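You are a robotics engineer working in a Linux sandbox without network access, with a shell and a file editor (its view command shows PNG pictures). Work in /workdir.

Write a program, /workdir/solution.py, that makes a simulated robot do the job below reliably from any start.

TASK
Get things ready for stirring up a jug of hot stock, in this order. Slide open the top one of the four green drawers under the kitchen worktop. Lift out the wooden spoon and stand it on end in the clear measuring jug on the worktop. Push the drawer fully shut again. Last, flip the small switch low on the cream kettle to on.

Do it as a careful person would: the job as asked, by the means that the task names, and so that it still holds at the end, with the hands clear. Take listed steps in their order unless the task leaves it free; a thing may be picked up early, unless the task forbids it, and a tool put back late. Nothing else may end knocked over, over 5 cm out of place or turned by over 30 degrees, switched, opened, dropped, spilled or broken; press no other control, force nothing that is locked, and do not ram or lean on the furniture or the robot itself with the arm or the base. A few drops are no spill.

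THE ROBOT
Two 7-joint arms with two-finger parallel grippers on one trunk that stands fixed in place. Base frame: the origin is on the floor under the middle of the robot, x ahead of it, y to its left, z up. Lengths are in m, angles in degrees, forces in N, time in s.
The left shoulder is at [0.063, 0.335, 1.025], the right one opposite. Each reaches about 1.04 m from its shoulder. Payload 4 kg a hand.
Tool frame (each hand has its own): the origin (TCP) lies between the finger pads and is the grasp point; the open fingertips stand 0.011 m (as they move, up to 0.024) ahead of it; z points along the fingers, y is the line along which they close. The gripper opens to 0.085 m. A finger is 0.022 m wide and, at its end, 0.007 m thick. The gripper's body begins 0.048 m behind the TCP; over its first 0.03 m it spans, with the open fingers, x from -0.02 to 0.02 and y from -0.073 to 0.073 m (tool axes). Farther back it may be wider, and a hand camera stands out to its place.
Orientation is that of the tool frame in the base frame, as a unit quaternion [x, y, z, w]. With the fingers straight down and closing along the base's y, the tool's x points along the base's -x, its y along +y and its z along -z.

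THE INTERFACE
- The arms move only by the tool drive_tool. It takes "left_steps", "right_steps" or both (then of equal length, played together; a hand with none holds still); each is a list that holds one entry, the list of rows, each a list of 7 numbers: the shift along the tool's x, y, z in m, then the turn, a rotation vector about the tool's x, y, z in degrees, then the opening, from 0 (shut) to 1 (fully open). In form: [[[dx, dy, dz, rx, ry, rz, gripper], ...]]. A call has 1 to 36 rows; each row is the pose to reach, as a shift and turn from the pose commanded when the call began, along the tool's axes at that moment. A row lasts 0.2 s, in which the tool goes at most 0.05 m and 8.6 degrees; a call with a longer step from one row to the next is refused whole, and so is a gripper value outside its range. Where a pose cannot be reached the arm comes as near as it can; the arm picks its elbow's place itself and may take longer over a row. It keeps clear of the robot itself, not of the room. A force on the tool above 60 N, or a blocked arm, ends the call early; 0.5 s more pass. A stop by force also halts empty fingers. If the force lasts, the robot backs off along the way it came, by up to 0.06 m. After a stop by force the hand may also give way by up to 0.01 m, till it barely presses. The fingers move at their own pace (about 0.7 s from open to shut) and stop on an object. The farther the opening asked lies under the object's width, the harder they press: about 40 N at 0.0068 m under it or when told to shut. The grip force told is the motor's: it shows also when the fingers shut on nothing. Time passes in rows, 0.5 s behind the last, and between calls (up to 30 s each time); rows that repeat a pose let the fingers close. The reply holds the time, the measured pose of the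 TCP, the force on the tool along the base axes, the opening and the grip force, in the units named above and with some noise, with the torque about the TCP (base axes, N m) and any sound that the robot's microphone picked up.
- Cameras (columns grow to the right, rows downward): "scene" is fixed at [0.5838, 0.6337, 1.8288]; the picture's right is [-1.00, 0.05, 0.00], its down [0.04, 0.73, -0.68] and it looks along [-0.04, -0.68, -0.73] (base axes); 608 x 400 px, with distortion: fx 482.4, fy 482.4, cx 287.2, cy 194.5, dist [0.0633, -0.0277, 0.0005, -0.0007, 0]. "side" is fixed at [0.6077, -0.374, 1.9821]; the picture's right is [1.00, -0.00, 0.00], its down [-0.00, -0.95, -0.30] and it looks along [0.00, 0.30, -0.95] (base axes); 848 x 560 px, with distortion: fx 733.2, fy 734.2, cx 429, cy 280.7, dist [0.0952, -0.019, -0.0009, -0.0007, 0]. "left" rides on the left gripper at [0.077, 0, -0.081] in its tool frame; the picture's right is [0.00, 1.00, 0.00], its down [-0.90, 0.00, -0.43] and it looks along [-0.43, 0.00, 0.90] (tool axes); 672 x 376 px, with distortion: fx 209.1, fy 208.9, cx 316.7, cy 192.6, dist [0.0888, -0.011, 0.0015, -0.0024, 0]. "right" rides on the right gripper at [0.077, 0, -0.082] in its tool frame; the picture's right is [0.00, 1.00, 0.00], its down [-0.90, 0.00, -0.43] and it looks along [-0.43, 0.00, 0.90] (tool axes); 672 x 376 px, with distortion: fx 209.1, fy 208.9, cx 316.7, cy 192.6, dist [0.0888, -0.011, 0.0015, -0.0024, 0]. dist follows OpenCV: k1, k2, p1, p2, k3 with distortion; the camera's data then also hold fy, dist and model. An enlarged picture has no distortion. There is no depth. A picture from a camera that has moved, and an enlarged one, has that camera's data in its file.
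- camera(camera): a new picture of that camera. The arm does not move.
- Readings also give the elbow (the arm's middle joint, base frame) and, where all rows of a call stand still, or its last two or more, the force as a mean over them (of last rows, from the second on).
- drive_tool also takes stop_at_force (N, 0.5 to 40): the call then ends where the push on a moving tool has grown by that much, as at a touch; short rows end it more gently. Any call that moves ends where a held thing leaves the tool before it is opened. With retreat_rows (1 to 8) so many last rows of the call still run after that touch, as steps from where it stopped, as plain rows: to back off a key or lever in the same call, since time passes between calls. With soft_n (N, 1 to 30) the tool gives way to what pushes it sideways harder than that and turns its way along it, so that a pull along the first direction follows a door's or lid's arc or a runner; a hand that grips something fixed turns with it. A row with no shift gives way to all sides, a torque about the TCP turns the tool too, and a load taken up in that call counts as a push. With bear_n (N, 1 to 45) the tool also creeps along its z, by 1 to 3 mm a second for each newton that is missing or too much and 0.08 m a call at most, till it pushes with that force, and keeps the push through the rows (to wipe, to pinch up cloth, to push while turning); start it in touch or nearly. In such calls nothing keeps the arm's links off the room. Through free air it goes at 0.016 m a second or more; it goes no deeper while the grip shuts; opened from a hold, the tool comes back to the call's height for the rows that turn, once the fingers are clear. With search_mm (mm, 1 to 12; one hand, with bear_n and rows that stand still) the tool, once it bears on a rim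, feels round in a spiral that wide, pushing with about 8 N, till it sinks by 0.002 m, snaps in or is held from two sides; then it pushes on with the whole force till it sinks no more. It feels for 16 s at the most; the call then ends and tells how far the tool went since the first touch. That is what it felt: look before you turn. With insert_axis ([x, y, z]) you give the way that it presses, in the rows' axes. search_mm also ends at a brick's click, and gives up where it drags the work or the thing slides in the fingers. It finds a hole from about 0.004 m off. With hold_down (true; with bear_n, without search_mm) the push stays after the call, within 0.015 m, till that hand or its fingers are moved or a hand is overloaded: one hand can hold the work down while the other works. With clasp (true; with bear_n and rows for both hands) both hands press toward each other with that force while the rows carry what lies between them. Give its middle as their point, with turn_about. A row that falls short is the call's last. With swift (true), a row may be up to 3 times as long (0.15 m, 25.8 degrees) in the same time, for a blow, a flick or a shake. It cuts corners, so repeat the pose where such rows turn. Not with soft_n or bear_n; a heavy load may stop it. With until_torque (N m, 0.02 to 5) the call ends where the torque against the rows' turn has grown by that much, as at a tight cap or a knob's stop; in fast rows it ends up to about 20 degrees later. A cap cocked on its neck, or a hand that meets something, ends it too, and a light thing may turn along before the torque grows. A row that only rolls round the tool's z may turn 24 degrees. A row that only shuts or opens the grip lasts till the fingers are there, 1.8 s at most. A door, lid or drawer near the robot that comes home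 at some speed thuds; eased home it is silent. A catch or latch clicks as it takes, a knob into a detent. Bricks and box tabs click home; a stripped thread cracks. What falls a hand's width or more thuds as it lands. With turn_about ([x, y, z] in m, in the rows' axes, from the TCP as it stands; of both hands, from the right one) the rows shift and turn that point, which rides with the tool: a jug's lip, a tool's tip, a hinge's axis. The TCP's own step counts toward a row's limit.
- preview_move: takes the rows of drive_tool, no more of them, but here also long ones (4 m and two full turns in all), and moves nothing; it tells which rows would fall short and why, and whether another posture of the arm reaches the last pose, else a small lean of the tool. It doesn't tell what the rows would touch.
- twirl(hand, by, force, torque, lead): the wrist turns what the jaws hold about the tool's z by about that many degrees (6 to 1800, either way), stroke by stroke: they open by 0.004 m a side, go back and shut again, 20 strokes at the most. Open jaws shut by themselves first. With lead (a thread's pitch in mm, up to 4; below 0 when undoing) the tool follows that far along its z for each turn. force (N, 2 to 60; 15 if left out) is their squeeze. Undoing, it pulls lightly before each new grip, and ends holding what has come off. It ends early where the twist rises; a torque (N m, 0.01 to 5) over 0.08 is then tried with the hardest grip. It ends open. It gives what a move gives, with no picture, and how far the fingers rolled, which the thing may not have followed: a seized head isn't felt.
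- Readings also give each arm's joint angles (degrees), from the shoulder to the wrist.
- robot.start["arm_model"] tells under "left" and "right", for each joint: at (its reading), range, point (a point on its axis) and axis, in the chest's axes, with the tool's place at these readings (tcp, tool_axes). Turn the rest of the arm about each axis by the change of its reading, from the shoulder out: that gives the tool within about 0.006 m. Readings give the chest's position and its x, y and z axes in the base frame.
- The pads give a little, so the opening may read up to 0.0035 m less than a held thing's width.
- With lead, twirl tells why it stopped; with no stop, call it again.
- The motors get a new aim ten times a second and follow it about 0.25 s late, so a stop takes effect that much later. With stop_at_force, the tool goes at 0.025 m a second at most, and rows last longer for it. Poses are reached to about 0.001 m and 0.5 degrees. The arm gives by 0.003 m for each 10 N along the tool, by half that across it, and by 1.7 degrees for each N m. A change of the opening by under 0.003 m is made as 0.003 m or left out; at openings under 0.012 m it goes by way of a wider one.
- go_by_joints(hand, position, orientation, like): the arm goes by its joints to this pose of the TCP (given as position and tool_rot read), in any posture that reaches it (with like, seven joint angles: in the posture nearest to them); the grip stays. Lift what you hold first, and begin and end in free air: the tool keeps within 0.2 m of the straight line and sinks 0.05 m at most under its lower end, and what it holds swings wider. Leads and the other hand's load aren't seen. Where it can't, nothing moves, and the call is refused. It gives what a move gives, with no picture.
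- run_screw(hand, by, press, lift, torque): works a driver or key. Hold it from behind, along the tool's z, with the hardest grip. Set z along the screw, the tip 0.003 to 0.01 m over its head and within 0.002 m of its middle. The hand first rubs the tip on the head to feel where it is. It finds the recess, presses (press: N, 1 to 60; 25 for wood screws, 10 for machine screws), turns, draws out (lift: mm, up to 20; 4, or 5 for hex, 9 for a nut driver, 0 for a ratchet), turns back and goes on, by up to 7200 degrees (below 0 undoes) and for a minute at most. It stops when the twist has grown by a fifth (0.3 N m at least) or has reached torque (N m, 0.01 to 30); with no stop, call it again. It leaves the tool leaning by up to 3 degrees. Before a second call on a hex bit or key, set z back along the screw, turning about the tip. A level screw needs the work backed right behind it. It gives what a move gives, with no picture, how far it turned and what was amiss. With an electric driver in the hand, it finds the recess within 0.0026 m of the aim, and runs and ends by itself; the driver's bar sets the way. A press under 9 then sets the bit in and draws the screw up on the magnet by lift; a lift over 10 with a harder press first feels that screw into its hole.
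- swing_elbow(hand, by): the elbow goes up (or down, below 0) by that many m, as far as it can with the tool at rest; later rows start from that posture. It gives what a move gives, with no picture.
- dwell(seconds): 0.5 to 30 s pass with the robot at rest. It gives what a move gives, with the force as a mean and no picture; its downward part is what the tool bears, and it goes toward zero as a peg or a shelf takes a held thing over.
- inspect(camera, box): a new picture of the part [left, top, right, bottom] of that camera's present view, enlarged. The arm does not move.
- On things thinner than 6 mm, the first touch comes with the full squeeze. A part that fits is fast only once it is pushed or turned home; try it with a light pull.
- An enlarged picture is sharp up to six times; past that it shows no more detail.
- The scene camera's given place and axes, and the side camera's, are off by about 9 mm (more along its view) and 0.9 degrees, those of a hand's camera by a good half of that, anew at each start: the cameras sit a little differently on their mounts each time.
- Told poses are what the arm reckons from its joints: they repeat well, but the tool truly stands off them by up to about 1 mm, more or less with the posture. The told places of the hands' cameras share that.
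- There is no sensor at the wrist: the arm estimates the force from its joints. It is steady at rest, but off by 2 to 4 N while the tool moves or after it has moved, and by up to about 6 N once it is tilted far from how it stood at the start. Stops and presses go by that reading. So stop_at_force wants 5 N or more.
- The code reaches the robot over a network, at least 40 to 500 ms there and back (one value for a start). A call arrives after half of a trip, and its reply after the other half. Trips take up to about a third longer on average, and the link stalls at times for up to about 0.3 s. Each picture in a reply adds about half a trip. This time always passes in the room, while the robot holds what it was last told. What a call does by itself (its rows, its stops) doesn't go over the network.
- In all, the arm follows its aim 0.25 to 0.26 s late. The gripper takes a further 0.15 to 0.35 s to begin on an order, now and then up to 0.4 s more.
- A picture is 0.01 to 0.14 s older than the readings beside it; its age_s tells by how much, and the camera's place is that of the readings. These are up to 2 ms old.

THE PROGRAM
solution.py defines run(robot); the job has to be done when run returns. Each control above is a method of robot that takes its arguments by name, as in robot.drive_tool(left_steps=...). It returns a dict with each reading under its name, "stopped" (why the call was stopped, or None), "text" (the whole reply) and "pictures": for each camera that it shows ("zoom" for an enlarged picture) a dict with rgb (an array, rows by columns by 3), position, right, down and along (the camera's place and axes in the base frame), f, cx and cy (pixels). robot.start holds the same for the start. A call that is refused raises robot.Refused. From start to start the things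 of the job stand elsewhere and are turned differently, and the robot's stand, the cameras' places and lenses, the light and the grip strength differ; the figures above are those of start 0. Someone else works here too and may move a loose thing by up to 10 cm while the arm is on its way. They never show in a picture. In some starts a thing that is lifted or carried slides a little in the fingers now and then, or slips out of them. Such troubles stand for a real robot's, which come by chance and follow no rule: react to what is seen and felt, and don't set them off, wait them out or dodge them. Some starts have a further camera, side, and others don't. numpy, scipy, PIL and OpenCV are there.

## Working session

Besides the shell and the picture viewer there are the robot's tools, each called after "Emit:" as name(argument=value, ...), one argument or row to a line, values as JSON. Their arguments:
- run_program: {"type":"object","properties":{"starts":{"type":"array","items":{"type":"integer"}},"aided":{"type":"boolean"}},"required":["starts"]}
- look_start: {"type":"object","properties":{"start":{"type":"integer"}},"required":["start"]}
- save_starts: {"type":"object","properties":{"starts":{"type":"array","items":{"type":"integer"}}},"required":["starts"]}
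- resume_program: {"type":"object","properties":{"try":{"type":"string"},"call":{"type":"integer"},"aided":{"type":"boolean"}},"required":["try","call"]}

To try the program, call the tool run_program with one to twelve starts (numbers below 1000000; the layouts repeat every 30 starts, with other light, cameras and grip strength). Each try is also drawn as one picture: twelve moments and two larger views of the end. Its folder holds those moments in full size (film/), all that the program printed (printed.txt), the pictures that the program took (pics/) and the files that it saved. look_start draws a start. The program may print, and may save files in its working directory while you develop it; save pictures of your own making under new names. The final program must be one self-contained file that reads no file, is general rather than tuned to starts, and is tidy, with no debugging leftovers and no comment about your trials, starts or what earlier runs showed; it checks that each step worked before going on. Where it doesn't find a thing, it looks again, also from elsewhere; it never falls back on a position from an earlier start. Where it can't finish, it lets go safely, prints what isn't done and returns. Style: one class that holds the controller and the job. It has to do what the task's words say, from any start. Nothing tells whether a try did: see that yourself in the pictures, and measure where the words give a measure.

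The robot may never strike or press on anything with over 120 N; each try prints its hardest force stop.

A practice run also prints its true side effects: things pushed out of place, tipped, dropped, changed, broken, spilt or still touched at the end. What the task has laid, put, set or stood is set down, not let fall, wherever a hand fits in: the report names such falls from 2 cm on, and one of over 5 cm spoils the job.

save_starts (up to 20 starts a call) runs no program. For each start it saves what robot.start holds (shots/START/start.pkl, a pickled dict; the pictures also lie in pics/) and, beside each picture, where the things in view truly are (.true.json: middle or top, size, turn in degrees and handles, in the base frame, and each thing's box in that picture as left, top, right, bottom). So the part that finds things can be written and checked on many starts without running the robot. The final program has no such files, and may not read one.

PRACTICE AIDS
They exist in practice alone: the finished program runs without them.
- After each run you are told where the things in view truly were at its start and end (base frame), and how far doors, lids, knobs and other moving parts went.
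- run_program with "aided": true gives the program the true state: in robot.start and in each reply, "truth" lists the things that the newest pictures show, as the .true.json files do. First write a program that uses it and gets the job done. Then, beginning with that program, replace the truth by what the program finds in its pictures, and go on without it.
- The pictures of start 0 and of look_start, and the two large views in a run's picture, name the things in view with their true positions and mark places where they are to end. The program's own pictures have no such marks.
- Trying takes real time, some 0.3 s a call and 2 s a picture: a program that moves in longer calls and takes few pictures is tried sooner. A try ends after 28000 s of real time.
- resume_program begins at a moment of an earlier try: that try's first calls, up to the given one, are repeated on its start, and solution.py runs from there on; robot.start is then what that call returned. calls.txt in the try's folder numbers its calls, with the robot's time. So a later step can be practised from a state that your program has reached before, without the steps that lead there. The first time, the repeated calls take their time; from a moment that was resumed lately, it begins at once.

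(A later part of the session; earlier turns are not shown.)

```bash
cd /workdir && cat src/0head.py src/1plan.py
```

```text
"""Fetch the wooden spoon from the top drawer, stand it in the measuring jug,
shut the drawer and switch the kettle on.

The job is laid out in a kitchen frame that is found in the pictures: its origin
lies on the floor under the top drawer's handle, X points into the cabinets, Y
along them to the left and Z up. Lengths are in metres, angles in degrees.
"""
from itertools import combinations, product
from types import SimpleNamespace

import cv2
import numpy as np
from scipy import ndimage
from scipy.optimize import least_squares
from scipy.spatial.transform import Rotation

X, Y, Z = np.eye(3)
HANDS = ("left", "right")


class StockJob:
    """The controller of the two arms, the picture reading and the job."""

    # The furniture and the things of the job.
    WORKTOP = 0.91
    WORKTOP_EDGE = 0.0
    BAR_HEIGHT = 0.796
    LOWER_BARS = (0.652, 0.509, 0.407)
    DRAWER_FRONT = 0.03
    DRAWER_INSIDE = 0.064
    DRAWER_SIDE = 0.235
    DRAWER_FLOOR = 0.759
    DRAWER_TRAVEL = 0.45
    JUG_HEIGHT = 0.145
    JUG_RIM = 0.06
    JUG_FOOT = 0.049
    JUG_FLOOR = 0.005
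    SPOON_LENGTH = 0.3
    SPOON_RADIUS = 0.006
    CELL = 0.002

    # Keep-out boxes (low corner, high corner) in the kitchen frame.
    ROOM = np.array([
        [[0.0, -3.0, 0.87], [0.7, 1.2, 0.91]],       # worktop
        [[0.03, -3.0, 0.0], [0.7, 1.2, 0.922]],      # cabinets and flat things on top
        [[-0.06, -3.0, 0.0], [0.1, 1.2, 0.66]],      # lower handles and doors
        [[-0.06, 0.31, 0.0], [0.1, 1.2, 0.86]],      # appliance to the left
        [[-0.02, -3.0, 0.0], [0.1, -0.31, 0.86]],    # appliance to the right
        [[0.11, 0.04, 0.9], [0.7, 0.42, 1.11]],      # things left of the kettle
        [[0.03, 0.24, 0.9], [0.2, 0.42, 1.01]],
        [[-0.01, 0.41, 0.9], [0.7, 1.2, 1.19]],
        [[0.13, 0.44, 0.9], [0.7, 0.7, 1.29]],
        [[0.04, -3.0, 0.9], [0.7, -0.63, 1.02]],     # things right of the jug
        [[0.3, -3.0, 0.9], [0.7, -0.5, 1.2]],
        [[0.58, -3.0, 0.0], [0.9, 1.2, 2.5]],        # wall
        [[0.25, -0.9, 1.38], [0.7, 1.2, 2.5]],       # wall cupboards
        [[-2.5, -3.0, 0.0], [-1.15, 1.2, 1.05]],     # bench across the aisle
    ])
    # The robot's shelf, mast and head in its base frame.
    TRUNK = np.array([
        [[-0.10, -0.465, 0.69], [0.17, 0.465, 0.74]],
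        [[-0.08, -0.03, 0.0], [-0.02, 0.03, 1.42]],
        [[-0.13, -0.10, 1.40], [0.04, 0.10, 1.62]],
    ])
    # The hand behind its fingers as balls (x, y, z, radius) in the tool frame.
    PALM = np.array([
        [0, 0.02, -0.075, 0.025], [0, -0.02, -0.075, 0.025], [0, 0, -0.122, 0.039],
        [0, 0, -0.15, 0.039], [0, 0, -0.18, 0.039], [0, 0, -0.215, 0.042], [0, 0, -0.26, 0.047],
        [0.083, 0, -0.1, 0.022], [-0.042, 0, -0.096, 0.018], [-0.042, 0, -0.112, 0.018],
        [0.06, 0.026, -0.155, 0.027], [0.06, -0.026, -0.155, 0.027],
    ])
    # The arm as balls: (from joint, to joint, share of the way, radius).
    LINKS = np.array(
        [[0, 1, -0.5, 0.05], [0, 1, 0.2, 0.055], [0, 1, 1.0, 0.075]]
        + [[1, 3, k / 6, 0.06] for k in range(1, 6)] + [[1, 3, 1.0, 0.07]]
        + [[3, 5, k / 5, 0.052] for k in range(1, 5)] + [[3, 5, 1.0, 0.06]])
    FULL_OPENING = 0.085
    FINGERTIP = 0.0235
    CAMERA_PLACE = np.array([0.077, 0.0, -0.081])
    CAMERA_PITCH = 25.5

    def __init__(self, robot):
        self.robot = robot
        self.readings = dict(robot.start)
        self.random = np.random.default_rng(1)
        self.origin, self.heading = np.zeros(3), np.eye(3)
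        self.grips = {hand: 1.0 for hand in HANDS}
        self.loads = {hand: np.zeros((0, 4)) for hand in HANDS}
        self.parked = set()
        self.things = {}
        self.reserved = np.zeros((0, 4))
        self.doubt = 0.0
        self.mounts = {}
        self.drawer = 0.0
        self.jug = self.kettle = self.switch_azimuth = None
        self.held = self.lift = None
        self.missed = []
        chest = np.array(robot.start["chest position"])
        self.arms = {}
        for hand in HANDS:
            model = robot.start["arm_model"][hand]
            axes = self.unit(model["axis"])
            self.arms[hand] = SimpleNamespace(
                at=np.array(model["at"]), limits=np.array(model["range"]).T, axes=axes,
                skews=np.array([np.cross(np.eye(3), axis) for axis in axes]),
                points=np.array(model["point"]) + chest, tcp=np.array(model["tcp"]) + chest,
                tool=np.array(model["tool_axes"]).T)

    # ------------------------------------------------------------ geometry

    @staticmethod
    def unit(vector):
        vector = np.asarray(vector, float)
        return vector / np.linalg.norm(vector, axis=-1, keepdims=True)

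    @staticmethod
    def turn(axis, degrees):
        return Rotation.from_rotvec(np.asarray(axis) * degrees, degrees=True).as_matrix()

    @staticmethod
    def direction(azimuth, elevation=0.0):
        a, e = np.radians([azimuth, elevation])
        return np.array([np.cos(a) * np.cos(e), np.sin(a) * np.cos(e), np.sin(e)])

    def tool_frame(self, fingers, closing):
        """The tool's axes for fingers that point and close along these lines."""
        z = self.unit(fingers)
        x = self.unit(np.cross(closing, z))
        return np.column_stack([x, np.cross(z, x), z])

    def viewing_pose(self, eye, target, roll):
        """The tool pose that shows the target from eye, well above the fingers."""
        along = self.unit(target - eye)
        side = self.turn(along, roll) @ self.unit(np.cross(Z + 0.01 * X, along))
        axes = self.tool_frame(along, side) @ self.turn(Y, self.CAMERA_PITCH / 2)
        return eye - axes @ self.CAMERA_PLACE, axes

    @staticmethod
    def between(start, end, share):
        """The pose (or stack of poses) that far along the straight way."""
        swing = Rotation.from_matrix(end[1] @ np.swapaxes(start[1], -1, -2)).as_rotvec()
        return (start[0] + (end[0] - start[0]) * share,
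                Rotation.from_rotvec(swing * share).as_matrix() @ start[1])

    @staticmethod
    def steps_between(start, end, shift, angle):
        swing = Rotation.from_matrix(end[1] @ np.swapaxes(start[1], -1, -2)).magnitude()
        way = np.linalg.norm(end[0] - start[0], axis=-1)
        return max(1, int(np.ceil(max(np.max(way) / shift, np.degrees(np.max(swing)) / angle))))

    @staticmethod
    def rod(start, end, radius):
        """A rod as a row of balls."""
        count = int(np.linalg.norm(end - start) / max(radius, 0.015)) + 2
        return np.column_stack([np.linspace(start, end, count), np.full(count, radius)])

    @staticmethod
    def box_distance(points, boxes):
        """Signed distance from each point to the nearest of the boxes."""
        x, y, z = np.moveaxis(points, -1, 0).astype(np.float32)
        nearest = np.inf
        for low, high in np.asarray(boxes, np.float32):
            a, b, c = (np.maximum(lo - v, v - hi) for v, lo, hi in zip((x, y, z), low, high))
            outside = np.sqrt(np.maximum(a, 0) ** 2 + np.maximum(b, 0) ** 2 + np.maximum(c, 0) ** 2)
            nearest = np.minimum(nearest, outside + np.minimum(np.maximum(a, np.maximum(b, c)), 0))
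        return nearest

    @staticmethod
    def ball_distance(points, balls):
        """Distance from each point to the nearest of the balls."""
        squares = ((points ** 2).sum(-1)[..., None] + (balls[..., :3] ** 2).sum(-1)[..., None, :]
                   - 2 * points @ np.swapaxes(balls[..., :3], -1, -2))
        return (np.sqrt(np.maximum(squares, 0)) - balls[..., None, :, 3]).min(-1)

    def cone_distance(self, points, cones):
        """Distance to upright cones on the worktop: (x, y, foot radius, top radius, height)."""
        x, y, z = np.moveaxis(points - self.WORKTOP * Z, -1, 0).astype(np.float32)
        nearest = np.inf
        for a, b, foot, top, height in np.asarray(cones, np.float32):
            aside = np.hypot(x - a, y - b) - foot - (top - foot) * np.clip(z / height, 0, 1)
            beyond = np.maximum(z - height, -z)
            outside = np.hypot(np.maximum(aside, 0), np.maximum(beyond, 0))
            nearest = np.minimum(nearest, outside + np.minimum(np.maximum(aside, beyond), 0))
        return nearest

    def to_base(self, points):
        return points @ self.heading.T + self.origin

    def from_base(self, points):
        return (np.asarray(points) - self.origin) @ self.heading

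    def shift_frame(self, offset, yaw):
        """Move the kitchen frame by an offset and a turn given in that frame."""
        self.origin = self.to_base(np.array([offset[0], offset[1], 0.0]))
        self.heading = self.heading @ self.turn(Z, yaw)

    # ------------------------------------------------------------ readings

    def call(self, control, **arguments):
        reply = getattr(self.robot, control)(**arguments)
        self.readings.update(reply)
        return reply

    def pose(self, hand):
        axes = Rotation.from_quat(self.readings[hand + "_tool_rot"]).as_matrix()
        return self.from_base(self.readings[hand + "_position"]), self.heading.T @ axes

    def joints(self, hand):
        return np.array(self.readings[hand + "_joint angles"], float)

    def width(self, hand):
        return self.readings[hand + "_grip_width"]

    def force(self, hand):
        return np.array(self.readings[hand + "_contact_force"]) @ self.heading

    @staticmethod
    def other(hand):
        return HANDS[1 - HANDS.index(hand)]

    # ---------------------------------------------------------- kinematics

    def chain(self, hand, postures):
        """Tool poses, joint places and joint axes for a stack of postures."""
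        arm = self.arms[hand]
        angles = np.radians(postures - arm.at)
        axes = np.broadcast_to(self.heading.T, (len(postures), 3, 3))
        place = np.broadcast_to(self.from_base(arm.points[0]), (len(postures), 3))
        places, lines = [], []
        for j, reach in enumerate(np.diff(np.vstack([arm.points, arm.tcp]), axis=0)):
            places.append(place)
            lines.append(axes @ arm.axes[j])
            angle, skew = angles[:, j, None, None], arm.skews[j]
            axes = axes @ (np.eye(3) + np.sin(angle) * skew + (1 - np.cos(angle)) * (skew @ skew))
            place = place + axes @ reach
        return place, axes @ arm.tool, np.stack(places, 1), np.stack(lines, 1)

    def solve(self, hand, postures, goals, rounds):
        """Bring postures to their goal poses by least joint motion, as the arm does."""
        for remaining in range(rounds, -1, -1):
            tcp, axes, places, lines = self.chain(hand, postures)
            swing = np.cross(axes, goals[1], axis=1).sum(2) / 2
            facing = (axes * goals[1]).sum((1, 2)) > 1
            swing[~facing] /= np.linalg.norm(swing[~facing], axis=1, keepdims=True) + 1e-9
            error = np.hstack([goals[0] - tcp, swing])
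            if not remaining:
                return postures, np.abs(error * [1, 1, 1, 0.2, 0.2, 0.2]).max(1) < 0.002
            jacobian = np.concatenate([np.cross(lines, tcp[:, None] - places), lines], 2)
            damping = 1e-4 + 0.03 * (error ** 2).sum(1)[:, None, None]
            system = jacobian.transpose(0, 2, 1) @ jacobian + damping * np.eye(6)
            step = np.degrees(jacobian @ np.linalg.solve(system, error[..., None]))[..., 0]
            postures = np.clip(postures + step, *self.arms[hand].limits)

    # ----------------------------------------------------------- clearance

    def hand_balls(self, width, tips=True):
        half = width / 2
        finger = [[0, 0.052 + 0.2 * half, -0.072, 0.013], [0, 0.034 + 0.6 * half, -0.047, 0.013],
                  [0, half + 0.016, -0.026, 0.014]]
        if tips:
            finger += [[0, half + 0.005, -0.004, 0.012], [0, half + 0.003, 0.013, 0.011]]
        return np.vstack([self.PALM, finger, np.array(finger) * [1, -1, 1, 1]])

    def arm_balls(self, places):
        first, second, share, radius = self.LINKS.T
        start, end = places[:, first.astype(int)], places[:, second.astype(int)]
        centres = start + (end - start) * share[:, None]
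        return np.dstack([centres, np.broadcast_to(radius, centres.shape[:2])])

    @staticmethod
    def placed(balls, tcp, axes):
        centres = tcp[:, None] + balls[:, :3] @ axes.transpose(0, 2, 1)
        return np.dstack([centres, np.broadcast_to(balls[:, 3], centres.shape[:2])])

    def robot_balls(self, hand, loaded=True, posture=None):
        """One arm, its hand and its load, as they stand now unless a posture is given."""
        tcp, axes, places, _ = self.chain(hand, self.joints(hand)[None] if posture is None else posture)
        carried = np.vstack([self.hand_balls(self.width(hand)), self.loads[hand][:None if loaded else 0]])
        return np.vstack([self.arm_balls(places)[0], self.placed(carried, tcp, axes)[0]])

    def swept_balls(self, hand, poses):
        """The room that an arm will need to go through poses."""
        posture, balls = self.joints(hand)[None], []
        for start, end in zip(poses, poses[1:]):
            steps = self.steps_between(start, end, 0.07, 20)
            for share in np.arange(1, steps + 1) / steps:
                place, axes = self.between(start, end, share)
                posture, _ = self.solve(hand, posture, (place[None], axes[None]), 5)
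                balls.append(self.robot_balls(hand, False, posture))
        return np.vstack(balls)

    def drawer_boxes(self, opened):
        boxes = np.array([
            [[-0.007, -0.1, 0.79], [0.03, 0.1, 0.802]],      # handle
            [[0.03, -0.272, 0.725], [0.048, 0.272, 0.866]],  # front
            [[0.048, -0.25, 0.72], [0.064, 0.25, 0.83]],
            [[0.048, -0.25, 0.72], [0.55, -0.232, 0.83]],    # sides
            [[0.048, 0.232, 0.72], [0.55, 0.25, 0.83]],
            [[0.048, -0.25, 0.72], [0.55, 0.25, self.DRAWER_FLOOR]],
        ])
        return boxes - opened * X

    def room_distance(self, points, opened, ignore=()):
        """Distance from points to the furniture and the things on it."""
        distance = self.box_distance(points, np.vstack([self.ROOM, self.drawer_boxes(opened)]))
        for name, cones in self.things.items():
            if name not in ignore:
                distance = np.minimum(distance, self.cone_distance(points, cones))
        return distance - self.doubt

    def clearance(self, hand, postures, carried, opened, ignore=()):
        """How far each posture stays outside the safety margins, in metres."""
        tcp, axes, places, _ = self.chain(hand, postures)
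        arm, tool = self.arm_balls(places), self.placed(carried, tcp, axes)
        balls = np.concatenate([arm[:, 3:], tool], 1)
        points, radii = balls[..., :3], balls[..., 3]
        margins = np.r_[np.full(arm.shape[1] - 3, 0.015), np.full(len(carried), 0.004)]
        gaps = np.minimum(self.room_distance(points, opened, ignore) - margins,
                          self.box_distance(self.to_base(points), self.TRUNK) - 0.02)
        if self.other(hand) not in ignore:
            other = np.vstack([self.robot_balls(self.other(hand)), self.reserved])
            gaps = np.minimum(gaps, self.ball_distance(points, other) - 0.03)
        far = np.concatenate([arm[:, -1:], tool], 1)
        own = self.ball_distance(far[..., :3], arm[:, :7]) - far[..., 3] - 0.015
        return np.minimum((gaps - radii).min(1), own.min(1))

    # ------------------------------------------------------------ planning

    @staticmethod
    def option(hand, poses, cost=0.0, **details):
        return SimpleNamespace(hand=hand, poses=poses, cost=cost, **details)

    def rank(self, options, width, opened=None, touching=None, ignore=(), load=None, seeds=14):
        """Find postures in which the options' tool paths are clear; best first.

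        opened gives the drawer's place at each pose of the path. From the pose
        numbered touching on, the fingertips and the load may meet things.
        """
        ranked = []
        for hand in HANDS:
            mine = [option for option in options if option.hand == hand]
            if not mine:
                continue
            count = len(mine[0].poses)
            drawer = np.broadcast_to(self.drawer if opened is None else opened, count)
            free = np.vstack([self.hand_balls(width), self.loads[hand] if load is None else load])
            shapes = [free if touching is None or k < touching else self.hand_balls(width, False)
                      for k in range(count)]
            path = [(np.array([o.poses[k][0] for o in mine]), np.array([o.poses[k][1] for o in mine]))
                    for k in range(count)]
            usable = np.ones(len(mine), bool)
            shoulder = self.from_base(self.arms[hand].points[1])
            for pose, shape, place in zip(path, shapes, drawer):
                balls = self.placed(shape, *pose)
                usable &= (self.room_distance(balls[..., :3], place, ignore) - shape[:, 3]).min(1) > 0.004
                reach = np.linalg.norm(pose[0] - 0.31 * pose[1][:, :, 2] - shoulder, axis=1)
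                usable &= (0.24 < reach) & (reach < 0.732)
            owner = np.repeat(np.flatnonzero(usable), seeds)
            if not len(owner):
                continue
            low, high = self.arms[hand].limits
            postures = self.random.uniform(low * 0.8, high * 0.8, (len(owner), 7))
            postures[:, 3] = 80
            postures[::seeds] = self.joints(hand)
            postures[1::seeds] = self.joints(hand) + self.random.normal(0, 25, (usable.sum(), 7))
            first, gap, slack = None, np.full(len(owner), np.inf), np.full(len(owner), np.inf)
            for k in range(count):
                before = max(k - 1, 0)
                steps = self.steps_between(path[before], path[k], 0.03, 10)
                for share in np.arange(1, steps + 1) / steps:
                    goal = self.between(path[before], path[k], share)
                    moved, reached = self.solve(hand, postures, (goal[0][owner], goal[1][owner]),
                                                3 if k else 18)
                    if k:
                        reached &= np.abs(moved - postures).max(1) < 30
                    else:
                        first = moved
                    bent = np.minimum(moved[:, 3] - 8, np.minimum(moved - low, high - moved).min(1))
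                    slack = np.minimum(slack, bent)
                    alive = reached & (slack > 4)
                    if alive.any():
                        place = drawer[before] + (drawer[k] - drawer[before]) * share
                        gap[alive] = np.minimum(gap[alive], self.clearance(
                            hand, moved[alive], shapes[k], place, ignore))
                    alive &= gap > 0
                    owner, postures, first, gap, slack = (
                        values[alive] for values in (owner, moved, first, gap, slack))
                    if not len(owner):
                        break
                if not len(owner):
                    break
            travel = np.abs(first - self.joints(hand)) @ [1, 1, 1, 1, 0.6, 0.6, 0.4]
            costs = travel / 150 - np.minimum(gap, 0.03) * 60 - np.minimum(slack, 20) / 10
            ranked += [SimpleNamespace(**vars(mine[index]), posture=posture, total=cost + mine[index].cost)
                       for index, posture, cost in zip(owner, first, costs)]
        return sorted(ranked, key=lambda choice: choice.total)

    def route(self, hand, goal):
        """Postures that lead from the present one to the goal through free air."""
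        start = self.joints(hand)
        carried = np.vstack([self.hand_balls(self.width(hand)), self.loads[hand]])
        ends = np.array([start, goal])
        tight = np.minimum(self.clearance(hand, ends, carried, self.drawer), 0.012) - 0.001

        def passable(postures):
            """A tight start or goal may be left the way that widens the gap."""
            away = np.abs(postures[:, None] - ends).max(2)
            needed = np.minimum((tight + np.maximum(away - 4, 0) * 0.001).min(1), 0.012)
            return self.clearance(hand, postures, carried, self.drawer) > needed

        def clear(source, targets):
            """Whether the straight ways from one posture to others are free."""
            result = np.ones(len(targets), bool)
            steps = int(np.abs(targets - source).max() / 3) + 2
            shares = np.linspace(0, 1, steps)[1:]
            for batch in (shares[::-7], shares):
                ways = source + (targets[result, None] - source) * batch[:, None]
                result[result] = passable(ways.reshape(-1, 7)).reshape(len(ways), -1).all(1)
                if not result.any():
                    break
            return result

        if clear(start, goal[None])[0]:
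            return [goal]
        low, high = self.arms[hand].limits
        for spread in (15, 30, 45, 60):
            vias = start + (goal - start) * self.random.uniform(0, 1, (250, 1))
            vias = np.clip(vias + self.random.normal(0, spread, vias.shape), low + 12, high - 12)
            vias = vias[passable(vias)]
            if not len(vias):
                continue
            length = np.linalg.norm(vias - start, axis=1) + np.linalg.norm(vias - goal, axis=1)
            vias = vias[np.argsort(length)[:100]]
            outward, inward = vias[clear(start, vias)], vias[clear(goal, vias)]
            for via in outward:
                if (inward == via).all(1).any():
                    return [via, goal]
            for via in outward[:12] if len(inward) else ():
                linked = clear(via, inward[:12])
                if linked.any():
                    return [via, inward[:12][linked][0], goal]
        return None

    # -------------------------------------------------------------- motion

    def drive(self, hand, poses, step=0.035, **conditions):
        """Move the tool straight through poses; tell why it stopped early, if it did."""
        trail = [self.pose(hand)]
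        for pose in poses:
            last = trail[-1]
            steps = self.steps_between(last, pose, step, 6.5)
            trail += [self.between(last, pose, k / steps) for k in range(1, steps + 1)]
        for begin in range(0, len(trail) - 1, 36):
            place, axes = trail[begin]
            rows = [[*((p - place) @ axes).tolist(),
                     *Rotation.from_matrix(axes.T @ a).as_rotvec(degrees=True).tolist(), self.grips[hand]]
                    for p, a in trail[begin + 1:begin + 37]]
            stopped = self.call("drive_tool", **{hand + "_steps": [rows]}, **conditions)["stopped"]
            if stopped:
                return stopped
        return None

    def shift(self, hand, offset, **conditions):
        place, axes = self.pose(hand)
        return self.drive(hand, [(place + offset, axes)], **conditions)

    def set_grip(self, hand, width):
        if abs(width / self.FULL_OPENING - self.grips[hand]) > 0.01:
            self.grips[hand] = float(width / self.FULL_OPENING)
            self.call("drive_tool", **{hand + "_steps": [[[0, 0, 0, 0, 0, 0, self.grips[hand]]] * 2]})

    def hop(self, hand, pose, posture):
        self.call("go_by_joints", hand=hand, position=self.to_base(pose[0]).tolist(),
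                  orientation=Rotation.from_matrix(self.heading @ pose[1]).as_quat().tolist(),
                  like=posture.tolist())
        return not self.readings["stopped"] and np.abs(self.joints(hand) - posture).max() < 15

    def travel(self, choice):
        """Take the arm to the first pose of a ranked choice, in its posture."""
        hand = choice.hand
        way = self.route(hand, choice.posture)
        if way is None:
            return False
        for end in way:
            start = self.joints(hand)
            hops = int((np.abs(end - start) / [40, 40, 50, 40, 70, 50, 100]).max()) + 1
            for k in range(1, hops + 1):
                posture = start + (end - start) * k / hops
                tcp, axes, _, _ = self.chain(hand, posture[None])
                pose = choice.poses[0] if end is way[-1] and k == hops else (tcp[0], axes[0])
                try:
                    if not self.hop(hand, pose, posture):
                        return False
                except self.robot.Refused:
                    return False
        return np.linalg.norm(self.pose(hand)[0] - choice.poses[0][0]) < 0.008

    def travel_to_best(self, options, width, **conditions):
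        """Go to the start of the best of one hand's options, and return it."""
        for seeds in (14, 40):
            tried = []
            for choice in self.rank(options, width, seeds=seeds, **conditions):
                if any(np.abs(choice.posture - posture).max() < 25 for posture in tried):
                    continue
                if not len(self.loads[choice.hand]):
                    self.set_grip(choice.hand, width)
                self.parked.discard(choice.hand)
                if self.travel(choice):
                    return choice
                tried.append(choice.posture)
                if len(tried) == 4:
                    break
        return None

    def park(self, hand):
        """Fold an empty arm away from the drawer and the jug."""
        if hand in self.parked or len(self.loads[hand]):
            return
        shoulder = self.from_base(self.arms[hand].points[1])
        work = np.array([[0, -0.3], [0, 0.2], [-0.3, 0], self.from_base([0.3, 0, 0])[:2]])
        options = []
        for azimuth, height, roll in product(range(0, 360, 20), (1.15, 1.3), (0, 90, 180, 270)):
            place = shoulder * [1, 1, 0] + 0.33 * self.direction(azimuth) + height * Z
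            nearness = 0.62 - min(0.62, np.linalg.norm(work - place[:2], axis=1).min())
            axes = self.tool_frame(-Z, self.direction(azimuth + roll))
            options.append(self.option(hand, [(place, axes)], 12 * nearness))
        if self.travel_to_best(options, self.width(hand)):
            self.parked.add(hand)

    def take_up(self, options, width, ignore=(), **conditions):
        """Pick the hand with the best option, clear the other away and go there."""
        best = {}
        for choice in self.rank(options, width, ignore=(*ignore, *HANDS), **conditions):
            best.setdefault(choice.hand, choice.total + (choice.hand in self.parked))
        for hand in sorted(HANDS, key=lambda hand: best.get(hand, np.inf)):
            mine = [option for option in options if option.hand == hand]
            if mine and (hand in best or self.rank(mine, width, ignore=(*ignore, *HANDS), seeds=40,
                                                   **conditions)):
                self.park(self.other(hand))
                choice = self.travel_to_best(mine, width, ignore=ignore, **conditions)
                if choice:
                    return choice
        return None
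```

```bash
cd /workdir && cat src/2see.py src/2see_b.py src/2see_c.py
```

```text
    # ------------------------------------------------------------ pictures

    def viewpoint(self, picture):
        """A picture's eye and its axes (right, down, along) in the kitchen frame."""
        error = self.mounts.get(picture["camera"], np.zeros(6))
        axes = np.column_stack([picture["right"], picture["down"], picture["along"]])
        eye = picture["position"] + axes @ error[:3]
        return self.from_base(eye), self.heading.T @ axes @ Rotation.from_rotvec(error[3:]).as_matrix()

    def project(self, picture, points):
        """Pixel places (column, row) of points; those behind the camera fall far outside."""
        eye, axes = self.viewpoint(picture)
        seen = (points - eye) @ axes
        pixels = seen[..., :2] / np.maximum(seen[..., 2:], 1e-4) * picture["f"]
        return np.clip(pixels + [picture["cx"], picture["cy"]], -1e4, 1e4)

    def rays(self, picture, pixels):
        eye, axes = self.viewpoint(picture)
        flat = (pixels - [picture["cx"], picture["cy"]]) / picture["f"]
        return eye, self.unit(flat @ axes[:, :2].T + axes[:, 2])

    def calibrate(self, pictures):
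        """Find how the hands' cameras sit, so that their rays to shared details meet."""
        sift, matcher = cv2.SIFT_create(1500, contrastThreshold=0.015), cv2.BFMatcher()
        details = []
        for picture in pictures:
            grey = cv2.cvtColor(picture["rgb"], cv2.COLOR_RGB2GRAY)
            keys, codes = sift.detectAndCompute(grey, np.uint8(~self.robot_mask(picture)))
            if len(keys) > 20:
                details.append((picture, np.array([key.pt for key in keys]) - 0.25, np.sqrt(codes)))
        pairs = []
        for (first, here, codes), (second, there, others) in combinations(details, 2):
            links = np.array([(best.queryIdx, best.trainIdx) for best, next_best in
                              matcher.knnMatch(codes, others, k=2) if best.distance < 0.75 * next_best.distance])
            if len(links) > 8:
                pairs.append((first, here[links[:, 0]], second, there[links[:, 1]]))
        spread = np.repeat([0.004, np.radians(0.4)], 3)

        def gaps(errors):
            """By what angles the rays miss each other, and how far over the worktop."""
            self.mounts = dict(zip(HANDS, errors.reshape(2, 6) * spread))
            misses, heights = [], []
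            for first, here, second, there in pairs:
                (eye, out), (far_eye, back) = self.rays(first, here), self.rays(second, there)
                normals, square = (np.cross(far_eye - eye, out), np.cross(far_eye - eye, back)), np.cross(out, back)
                misses.append((normals[0] * back).sum(1) / np.linalg.norm(np.hstack(normals), axis=1))
                depth = (normals[1] * square).sum(1) / (square ** 2).sum(1)
                heights.append(eye[2] + depth * out[:, 2] - self.WORKTOP)
            return np.concatenate(misses), np.concatenate(heights)

        def costs(errors, scale, level):
            misses, heights = gaps(errors)
            return np.r_[errors, np.sign(misses) * np.sqrt(np.log1p((misses / scale) ** 2)),
                         3 * np.tanh(heights[level] / 0.003)]

        errors, level = np.zeros(12), []
        for scale in (0.01, 0.004, 0.0015, 0.0015):
            errors = least_squares(costs, errors, args=(scale, level), max_nfev=15).x
            misses, heights = gaps(errors)
            level = (np.abs(misses) < 0.003) & (np.abs(heights) < 0.004) & (scale < 0.002)

    def robot_mask(self, picture):
        """Where the robot's arms and hands may be in a picture."""
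        mask = np.zeros(picture["rgb"].shape[:2], np.uint8)
        eye, axes = self.viewpoint(picture)
        centres, radii = self.from_base(picture["robot"][:, :3]), picture["robot"][:, 3]
        ring = np.array([self.direction(angle) for angle in range(0, 360, 30)])
        for centre, radius in zip(centres, radii):
            if (centre - eye) @ axes[:, 2] > radius + 0.01:
                outline = centre + 1.15 * radius * ring @ self.tool_frame(centre - eye, axes[:, 0]).T
                cv2.fillConvexPoly(mask, self.project(picture, outline).astype(np.int32), 1)
        return mask > 0

    def photograph(self, camera, box=None):
        """A picture free of distortion, with the room that the robot takes up in it."""
        box = box or [0, 0, *self.robot.start["pictures"][camera]["rgb"].shape[1::-1]]
        picture = self.call("inspect", camera=camera, box=box)["pictures"]["zoom"]
        return dict(picture, camera=camera, robot=self.whole_robot())

    def whole_robot(self):
        """Both arms and hands as balls in the base frame."""
        balls = np.vstack([self.robot_balls(hand, loaded=False) for hand in HANDS])
        return np.column_stack([self.to_base(balls[:, :3]), balls[:, 3]])

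    def snap(self, hand, target, radius):
        """An enlarged picture of a ball of space from a hand's camera."""
        lens = self.robot.start["pictures"][hand]
        place, axes = self.pose(hand)
        seen = self.turn(Y, self.CAMERA_PITCH) @ ((target - place) @ axes - self.CAMERA_PLACE)
        scale, size = lens["f"] / max(seen[2], 0.01), np.array(lens["rgb"].shape[1::-1])
        half = np.clip(scale * radius, size[1] / 12, size[1] / 2) * size / size[1]
        middle = np.clip(scale * np.array([seen[1], -seen[0]]) + [lens["cx"], lens["cy"]], half, size - half)
        return self.photograph(hand, np.r_[middle - half, middle + half].round().astype(int).tolist())

    def look(self, target, radius, distances, azimuths, elevations, hands=HANDS, ignore=(),
             rolls=range(0, 360, 45)):
        """Take a free hand's camera to a clear view of the target, and snap it.

        The first of the distances, azimuths and elevations are the best liked.
        """
        hands = [hand for hand in hands if not len(self.loads[hand])]
        busy = np.vstack([self.robot_balls(self.other(hands[0]), loaded=False), self.reserved])
        options = []
        for distance, azimuth, elevation in product(distances, azimuths, elevations):
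            eye = target - distance * self.direction(azimuth, -elevation)
            sight = np.linspace(eye, target, 20)[:-4]
            blocked = (self.room_distance(sight, self.drawer, ignore).min() < 0.01
                       or self.box_distance(self.to_base(sight), self.TRUNK).min() < 0.02
                       or len(hands) == 1 and self.ball_distance(sight, busy).min() < 0.03)
            if not blocked:
                cost = (abs(distance / distances[0] - 1) * 4 + abs(azimuth - azimuths[0]) / 45
                        + abs(elevation - elevations[0]) / 15)
                options += [self.option(hand, [self.viewing_pose(eye, target, roll)], cost)
                            for hand, roll in product(hands, rolls)]
        choice = (self.take_up if len(hands) > 1 else self.travel_to_best)(options, self.FULL_OPENING)
        return choice and self.snap(choice.hand, target, radius)

    # ------------------------------------------------------- model fitting

    def layers(self, picture, blur):
        """Log lightness, warmth (red over blue) and greenness; nan on the robot."""
        rgb = cv2.GaussianBlur(picture["rgb"].astype(np.float32), (0, 0), blur)
        red, green, blue = np.log(rgb + 10).transpose(2, 0, 1)
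        layers = np.stack([green, red - blue, green - red])
        grey = (np.abs(layers[1]) < 0.2) & (green > 4.2)
        if grey.mean() > 0.03:
            layers[1:] -= np.median(layers[1:, grey], axis=1)[:, None, None]
        layers[:, self.robot_mask(picture)] = np.nan
        return layers

    def sample(self, picture, layer, points):
        """A layer's values where points appear in its picture; nan outside of it."""
        pixels = np.atleast_3d(self.project(picture, points)).astype(np.float32)
        return cv2.remap(layer, pixels, None, cv2.INTER_LINEAR, borderValue=[np.nan] * 4)

    @staticmethod
    def lattice(*ranges):
        return np.stack(np.meshgrid(*ranges, indexing="ij"), -1).reshape(-1, len(ranges)).astype(float)

    @staticmethod
    def moved(points, places):
        """Copies of points, turned about Z and shifted by each place (x, y, yaw)."""
        cos, sin = np.cos(np.radians(places[:, 2:3])), np.sin(np.radians(places[:, 2:3]))
        x, y, z = points.T
        return np.stack([places[:, :1] + cos * x - sin * y, places[:, 1:2] + sin * x + cos * y,
                         z + 0 * cos], -1)

    def maximise(self, score, ranges, rounds, seeds=4):
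        """Search a grid, close in on its best peaks; return the best place and score."""
        def scored(places):
            return np.concatenate([score(places[k:k + 2000]) for k in range(0, len(places), 2000)])

        grid = self.lattice(*ranges)
        values = scored(grid).reshape([len(values) for values in ranges])
        peaks = np.flatnonzero(values == ndimage.maximum_filter(values, 3))
        best = grid[peaks[np.argsort(-values.ravel()[peaks])[:seeds]]]
        offsets = self.lattice(*[np.linspace(-1, 1, 5) * (values[1] - values[0]) if len(values) > 1 else [0]
                                 for values in ranges])
        for level in range(rounds):
            places = best[:, None] + offsets * 0.5 ** level
            values = scored(places.reshape(-1, len(ranges))).reshape(len(best), -1)
            best = places[np.arange(len(best)), values.argmax(1)]
        return best[values.max(1).argmax()], values.max()

    # ------------------------------------------------------------- kitchen

    def rough_kitchen(self, pictures):
        """Lay the frame where a wooden edge runs over a green stack between grey fronts."""
        along, heights = np.linspace(-0.9, 0.5, 29), np.linspace(0.25, 0.8, 6)
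        stack = self.lattice([0.03], np.linspace(-0.24, 0.24, 9), heights)
        beside = self.lattice([0.03], [-0.5, -0.4, -0.34, -0.3, 0.31, 0.35, 0.4, 0.5], heights)
        top = np.vstack([self.lattice([0.01, 0.04], along, [self.WORKTOP]), self.lattice([0], along, [0.88])])
        below = np.vstack([self.lattice([-0.015, -0.05], along, [0.86]), self.lattice([-0.2], along, [0])])
        points = np.vstack([stack, beside, top, below])
        kinds = np.repeat(range(4), [len(stack), len(beside), len(top), len(below)])
        maps = []
        for picture in pictures:
            _, warmth, green = self.layers(picture, 1.5)
            maps.append(np.dstack([np.clip((green - 0.04) / 0.06, 0, 1), np.clip((warmth - 0.12) / 0.15, 0, 1)]))

        def score(places):
            total = 0
            for picture, layer in zip(pictures, maps):
                eye = self.viewpoint(picture)[0]
                ahead = ((eye[:2] - places[:, :2]) * self.moved(X[None], places * Z)[:, 0, :2]).sum(1)[:, None]
                passing = ahead + (points[:, 0] - ahead) * (eye[2] - 0.87) / (eye[2] - points[:, 2])
                green, wood = np.moveaxis(self.sample(picture, layer, self.moved(points, places)), -1, 0)
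                votes = np.choose(kinds, [2 * green - 0.6, -2 * green, wood - 0.3, -wood])
                total += np.nansum(votes * ((passing < 0) | (kinds == 2)), 1)
            return total

        self.origin, self.heading = np.zeros(3), np.eye(3)
        place, votes = self.maximise(
            score, (np.arange(0.1, 1.15, 0.05), np.arange(-0.9, 0.91, 0.07), np.arange(-84, 85, 6)), 4, 8)
        self.shift_frame(place[:2], place[2])
        return votes

    def bar_shown(self, picture, light, places, height):
        """How well a bright bar of a handle's length shows at each place, up to 1."""
        along = np.r_[-0.113:-0.1:0.002, -0.099:0.1:0.004, 0.103:0.114:0.002]
        bar = self.moved(self.lattice([0], along, [height]), places)
        over = self.unit(np.cross(bar - self.viewpoint(picture)[0], Y))
        rows = [self.sample(picture, light, bar + k * over) for k in (-0.009, -0.003, 0.003, 0.009)]
        ridge = np.tanh(np.minimum(rows[1] - rows[0], rows[2] - rows[3]).clip(0) / 0.4)
        return np.nansum(ridge * np.where(np.abs(along) < 0.1, 1, -1), 1) / 50

    def fit_edge(self, pictures):
        """Settle the frame on the upper and the lower edge of the worktop."""
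        views = []
        for picture in pictures:
            eye = self.viewpoint(picture)[0]
            edge = self.lattice([0], np.linspace(-0.6, 0.3, 40), [self.WORKTOP, 0.87][:1 + (eye[0] < -0.1)])
            light, warmth, _ = self.layers(picture, 0.8)
            views.append((picture, np.exp(light) * warmth, edge, 0.0015 * self.unit(np.cross(edge - eye, Y))))

        def score(places):
            total = 0
            for picture, wood, edge, up in views:
                inner, outer = (self.sample(picture, wood, self.moved(edge + side, places)) for side in (up, -up))
                total += np.nansum(np.tanh((inner - outer) / 30), 1)
            return total

        place, _ = self.maximise(score, (np.arange(-0.05, 0.05, 0.003), [0], np.arange(-4, 4, 0.4)), 4, 3)
        self.shift_frame(place[:2], place[2])

    def fit_bars(self, picture):
        """Slide the frame along the edge onto the four bars; tell how well they show."""
        light = self.layers(picture, 0.8)[0]
        place, shown = self.maximise(
            lambda places: np.mean([self.bar_shown(picture, light, places, height)
                                    for height in (self.BAR_HEIGHT, *self.LOWER_BARS)], 0),
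            (np.arange(-0.006, 0.007, 0.003), np.arange(-0.12, 0.12, 0.003), [0]), 2)
        if shown > 0.3:
            self.shift_frame([0, place[1]], 0)
        return shown

    # ------------------------------------------------------ jug and kettle

    def edges(self, picture, spread):
        """Twice the angle of a picture's edges, as vectors that are short on faint ones."""
        slopes = np.array([cv2.Sobel(layer, -1, 1, 0) + 1j * cv2.Sobel(layer, -1, 0, 1)
                           for layer in self.layers(picture, 0.8)[:2]])
        clear = np.isfinite(slopes).all(0)
        slopes[:, ~clear] = 0
        power = (np.abs(slopes) ** 2).sum(0)
        doubled = (slopes ** 2).sum(0) / (power + 2 * np.median(power[clear | ~clear.any()]) + 1e-6)
        return cv2.GaussianBlur(np.dstack([doubled.real, doubled.imag, clear]).astype(np.float32), (0, 0), spread)

    def traced(self, picture, edges, curves):
        """How well edges run along the visible part of curves (a copy for each place), from -1 to 1."""
        agreement, visible, count = 0, 0, 0
        for curve in curves:
            pixels = self.project(picture, curve).astype(np.float32)
            steps = np.diff(pixels, axis=1).view(np.complex64)[..., 0] + 1e-6
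            found = cv2.remap(edges, (pixels[:, 1:] + pixels[:, :-1]) / 2, None, cv2.INTER_LINEAR)
            agreement -= ((found[..., 0] + 1j * found[..., 1]) * steps.conj() / steps).real.sum(1)
            visible += found[..., 2].sum(1)
            count += steps.shape[1]
        return agreement / np.maximum(visible, 0.6 * count)

    def match(self, pictures, shape, ranges, spread):
        """The place among the ranges where a shape's outline fits the pictures best, and how well."""
        def scorer(blur):
            views = [(picture, self.edges(picture, blur), self.viewpoint(picture)[0]) for picture in pictures]
            return lambda places: np.mean([self.traced(picture, edges, shape(eye, places))
                                           for picture, edges, eye in views], 0)

        place, _ = self.maximise(scorer(spread), ranges, 1, 6)
        close = [value + (values[1] - values[0]) * np.array([-0.5, 0, 0.5]) if len(values) > 1 else [value]
                 for value, values in zip(place, ranges)]
        return self.maximise(scorer(1.0), close, 3, 1)

    def ring(self, places, radius, height, angles):
        points = np.array([radius * self.direction(angle) + (self.WORKTOP + height) * Z for angle in angles])
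        return self.moved(points, places)

    def flanks(self, eye, places, radii, heights):
        """The left and right outline of a round body that stands on the worktop."""
        toward, levels = eye[:2] - places[:, :2], self.WORKTOP + heights
        reach = radii + np.gradient(radii, heights) * (eye[2] - levels)
        aside = np.arccos(np.clip(reach / np.linalg.norm(toward, axis=1, keepdims=True), -1, 1))
        for side in (aside, -aside):
            angles = np.arctan2(toward[:, 1:], toward[:, :1]) + side
            yield np.stack([places[:, :1] + radii * np.cos(angles), places[:, 1:2] + radii * np.sin(angles),
                            levels + 0 * angles], -1)

    def jug_body(self, eye, places):
        heights = np.linspace(0.015, 0.13, 11)
        return [self.ring(places, 0.059, self.JUG_HEIGHT, range(0, 361, 12)),
                self.ring(places, 0.048, 0.002, range(0, 361, 18)),
                *self.flanks(eye, places, 0.048 + 0.076 * heights, heights)]

    def jug_handle(self, eye, places):
        middle = np.array([[0.064, 0.123], [0.075, 0.122], [0.085, 0.117], [0.091, 0.107]]
                          + [[0.092, height] for height in np.linspace(0.095, 0.04, 6)])
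        middle = self.moved(np.insert(middle, 1, 0, 1) + self.WORKTOP * Z, places)
        aside = self.unit(np.cross(np.gradient(middle, axis=1), middle - eye))
        girth = self.moved(Y[None], places * Z)
        aside *= np.hypot(0.004, 0.007 * (aside * girth).sum(-1, keepdims=True))
        lip = np.array([[-0.047, 0.036], [-0.056, 0.023], [-0.065, 0.014], [-0.072, 0.006]])
        lips = [self.moved(np.insert(lip * [1, side], 2, self.WORKTOP + self.JUG_HEIGHT, 1), places)
                for side in (1, -1)]
        return [middle + aside, middle - aside, *lips]

    def kettle_body(self, eye, places):
        facing = np.column_stack([places[:, :2], np.degrees(np.arctan2(*(eye[:2] - places[:, :2]).T[::-1]))])
        heights = np.linspace(0.04, 0.18, 11)
        return [self.ring(facing, 0.089, 0, range(-80, 81, 10)), self.ring(facing, 0.078, 0.03, range(-80, 81, 10)),
                self.ring(facing, 0.06, 0.212, range(0, 361, 20)),
                *self.flanks(eye, places, 0.0825 - 0.11 * heights, heights)]

    def kettle_fittings(self, eye, places):
        """The handle, the level window and the switch's paddle, which points along the azimuth."""
        handle = np.array([0.123 * self.direction(59) + z * Z for z in np.linspace(1.0, 1.07, 7)])
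        handle = self.moved(handle, places)
        aside = 0.01 * self.unit(np.cross(Z, handle - eye))
        window = [[(0.083 - 0.1 * h) * self.direction(angle) + (self.WORKTOP + h) * Z
                   for h in np.linspace(0.05, 0.14, 8)] for angle in (-49.5, -30.5)]
        paddle = [np.linspace([0.1, side, 0.948], [0.125, side, 0.948], 4) for side in (0.0115, -0.0115)]
        return [handle + aside, handle - aside, *(self.moved(np.array(curve), places) for curve in window + paddle)]

    def locate(self, pictures, body, fittings, middle, span):
        """The place (x, y, azimuth) of a round thing within span of middle, if it shows."""
        ranges = [np.arange(centre - reach, centre + reach, 0.006) for centre, reach in zip(middle, span)]
        (x, y, _), fit = self.match(pictures, body, (*ranges, [0]), 2.5)
        if fit < 0.3:
            return None
        return self.match(pictures, fittings, ([x], [y], np.arange(0, 360, 3)), 1.5)[0]

    def place_jug(self, place):
        self.jug = np.array([*place[:2], self.WORKTOP])
        cones = [[0, self.JUG_FOOT, self.JUG_RIM, self.JUG_HEIGHT], [0.07, 0.009, 0.009, 0.128],
                 [0.083, 0.009, 0.009, 0.124], [0.093, 0.008, 0.008, 0.112], [-0.06, 0.012, 0.012, self.JUG_HEIGHT]]
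        self.things["jug"] = [[*(self.jug + reach * self.direction(place[2]))[:2], *shape]
                              for reach, *shape in cones]

    def place_kettle(self, place):
        self.kettle, self.switch_azimuth = np.array([*place[:2], self.WORKTOP]), place[2]
        cones = [[0, 0, 0.082, 0.06, 0.222], [0, 0, 0.09, 0.09, 0.023], [0, 0, 0.03, 0.03, 0.245],
                 [0.09, 59, 0.016, 0.016, 0.21], [0.123, 59, 0.016, 0.016, 0.205],
                 [0.065, -120, 0.02, 0.02, 0.215]]
        self.things["kettle"] = [[*(self.kettle + reach * self.direction(place[2] + angle))[:2], *shape]
                                 for reach, angle, *shape in cones]

    def lamp_glow(self, picture):
        """How much brighter than all around it the lamp on the switch's paddle is."""
        spots = self.lattice(np.arange(0.102, 0.114, 0.001), np.arange(-0.005, 0.0051, 0.001), [0.943])
        spots = self.moved(spots, np.array([[*self.kettle[:2], self.switch_azimuth]]))
        ring = np.array([self.direction(angle) for angle in range(0, 360, 8)])[:, None]
        light = np.exp(self.layers(picture, 1.0)[0])
        inner, outer = (self.sample(picture, light, spots + radius * ring) for radius in (0.001, 0.0065))
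        return np.nan_to_num(inner.min(0) - outer.max(0)).max()
```

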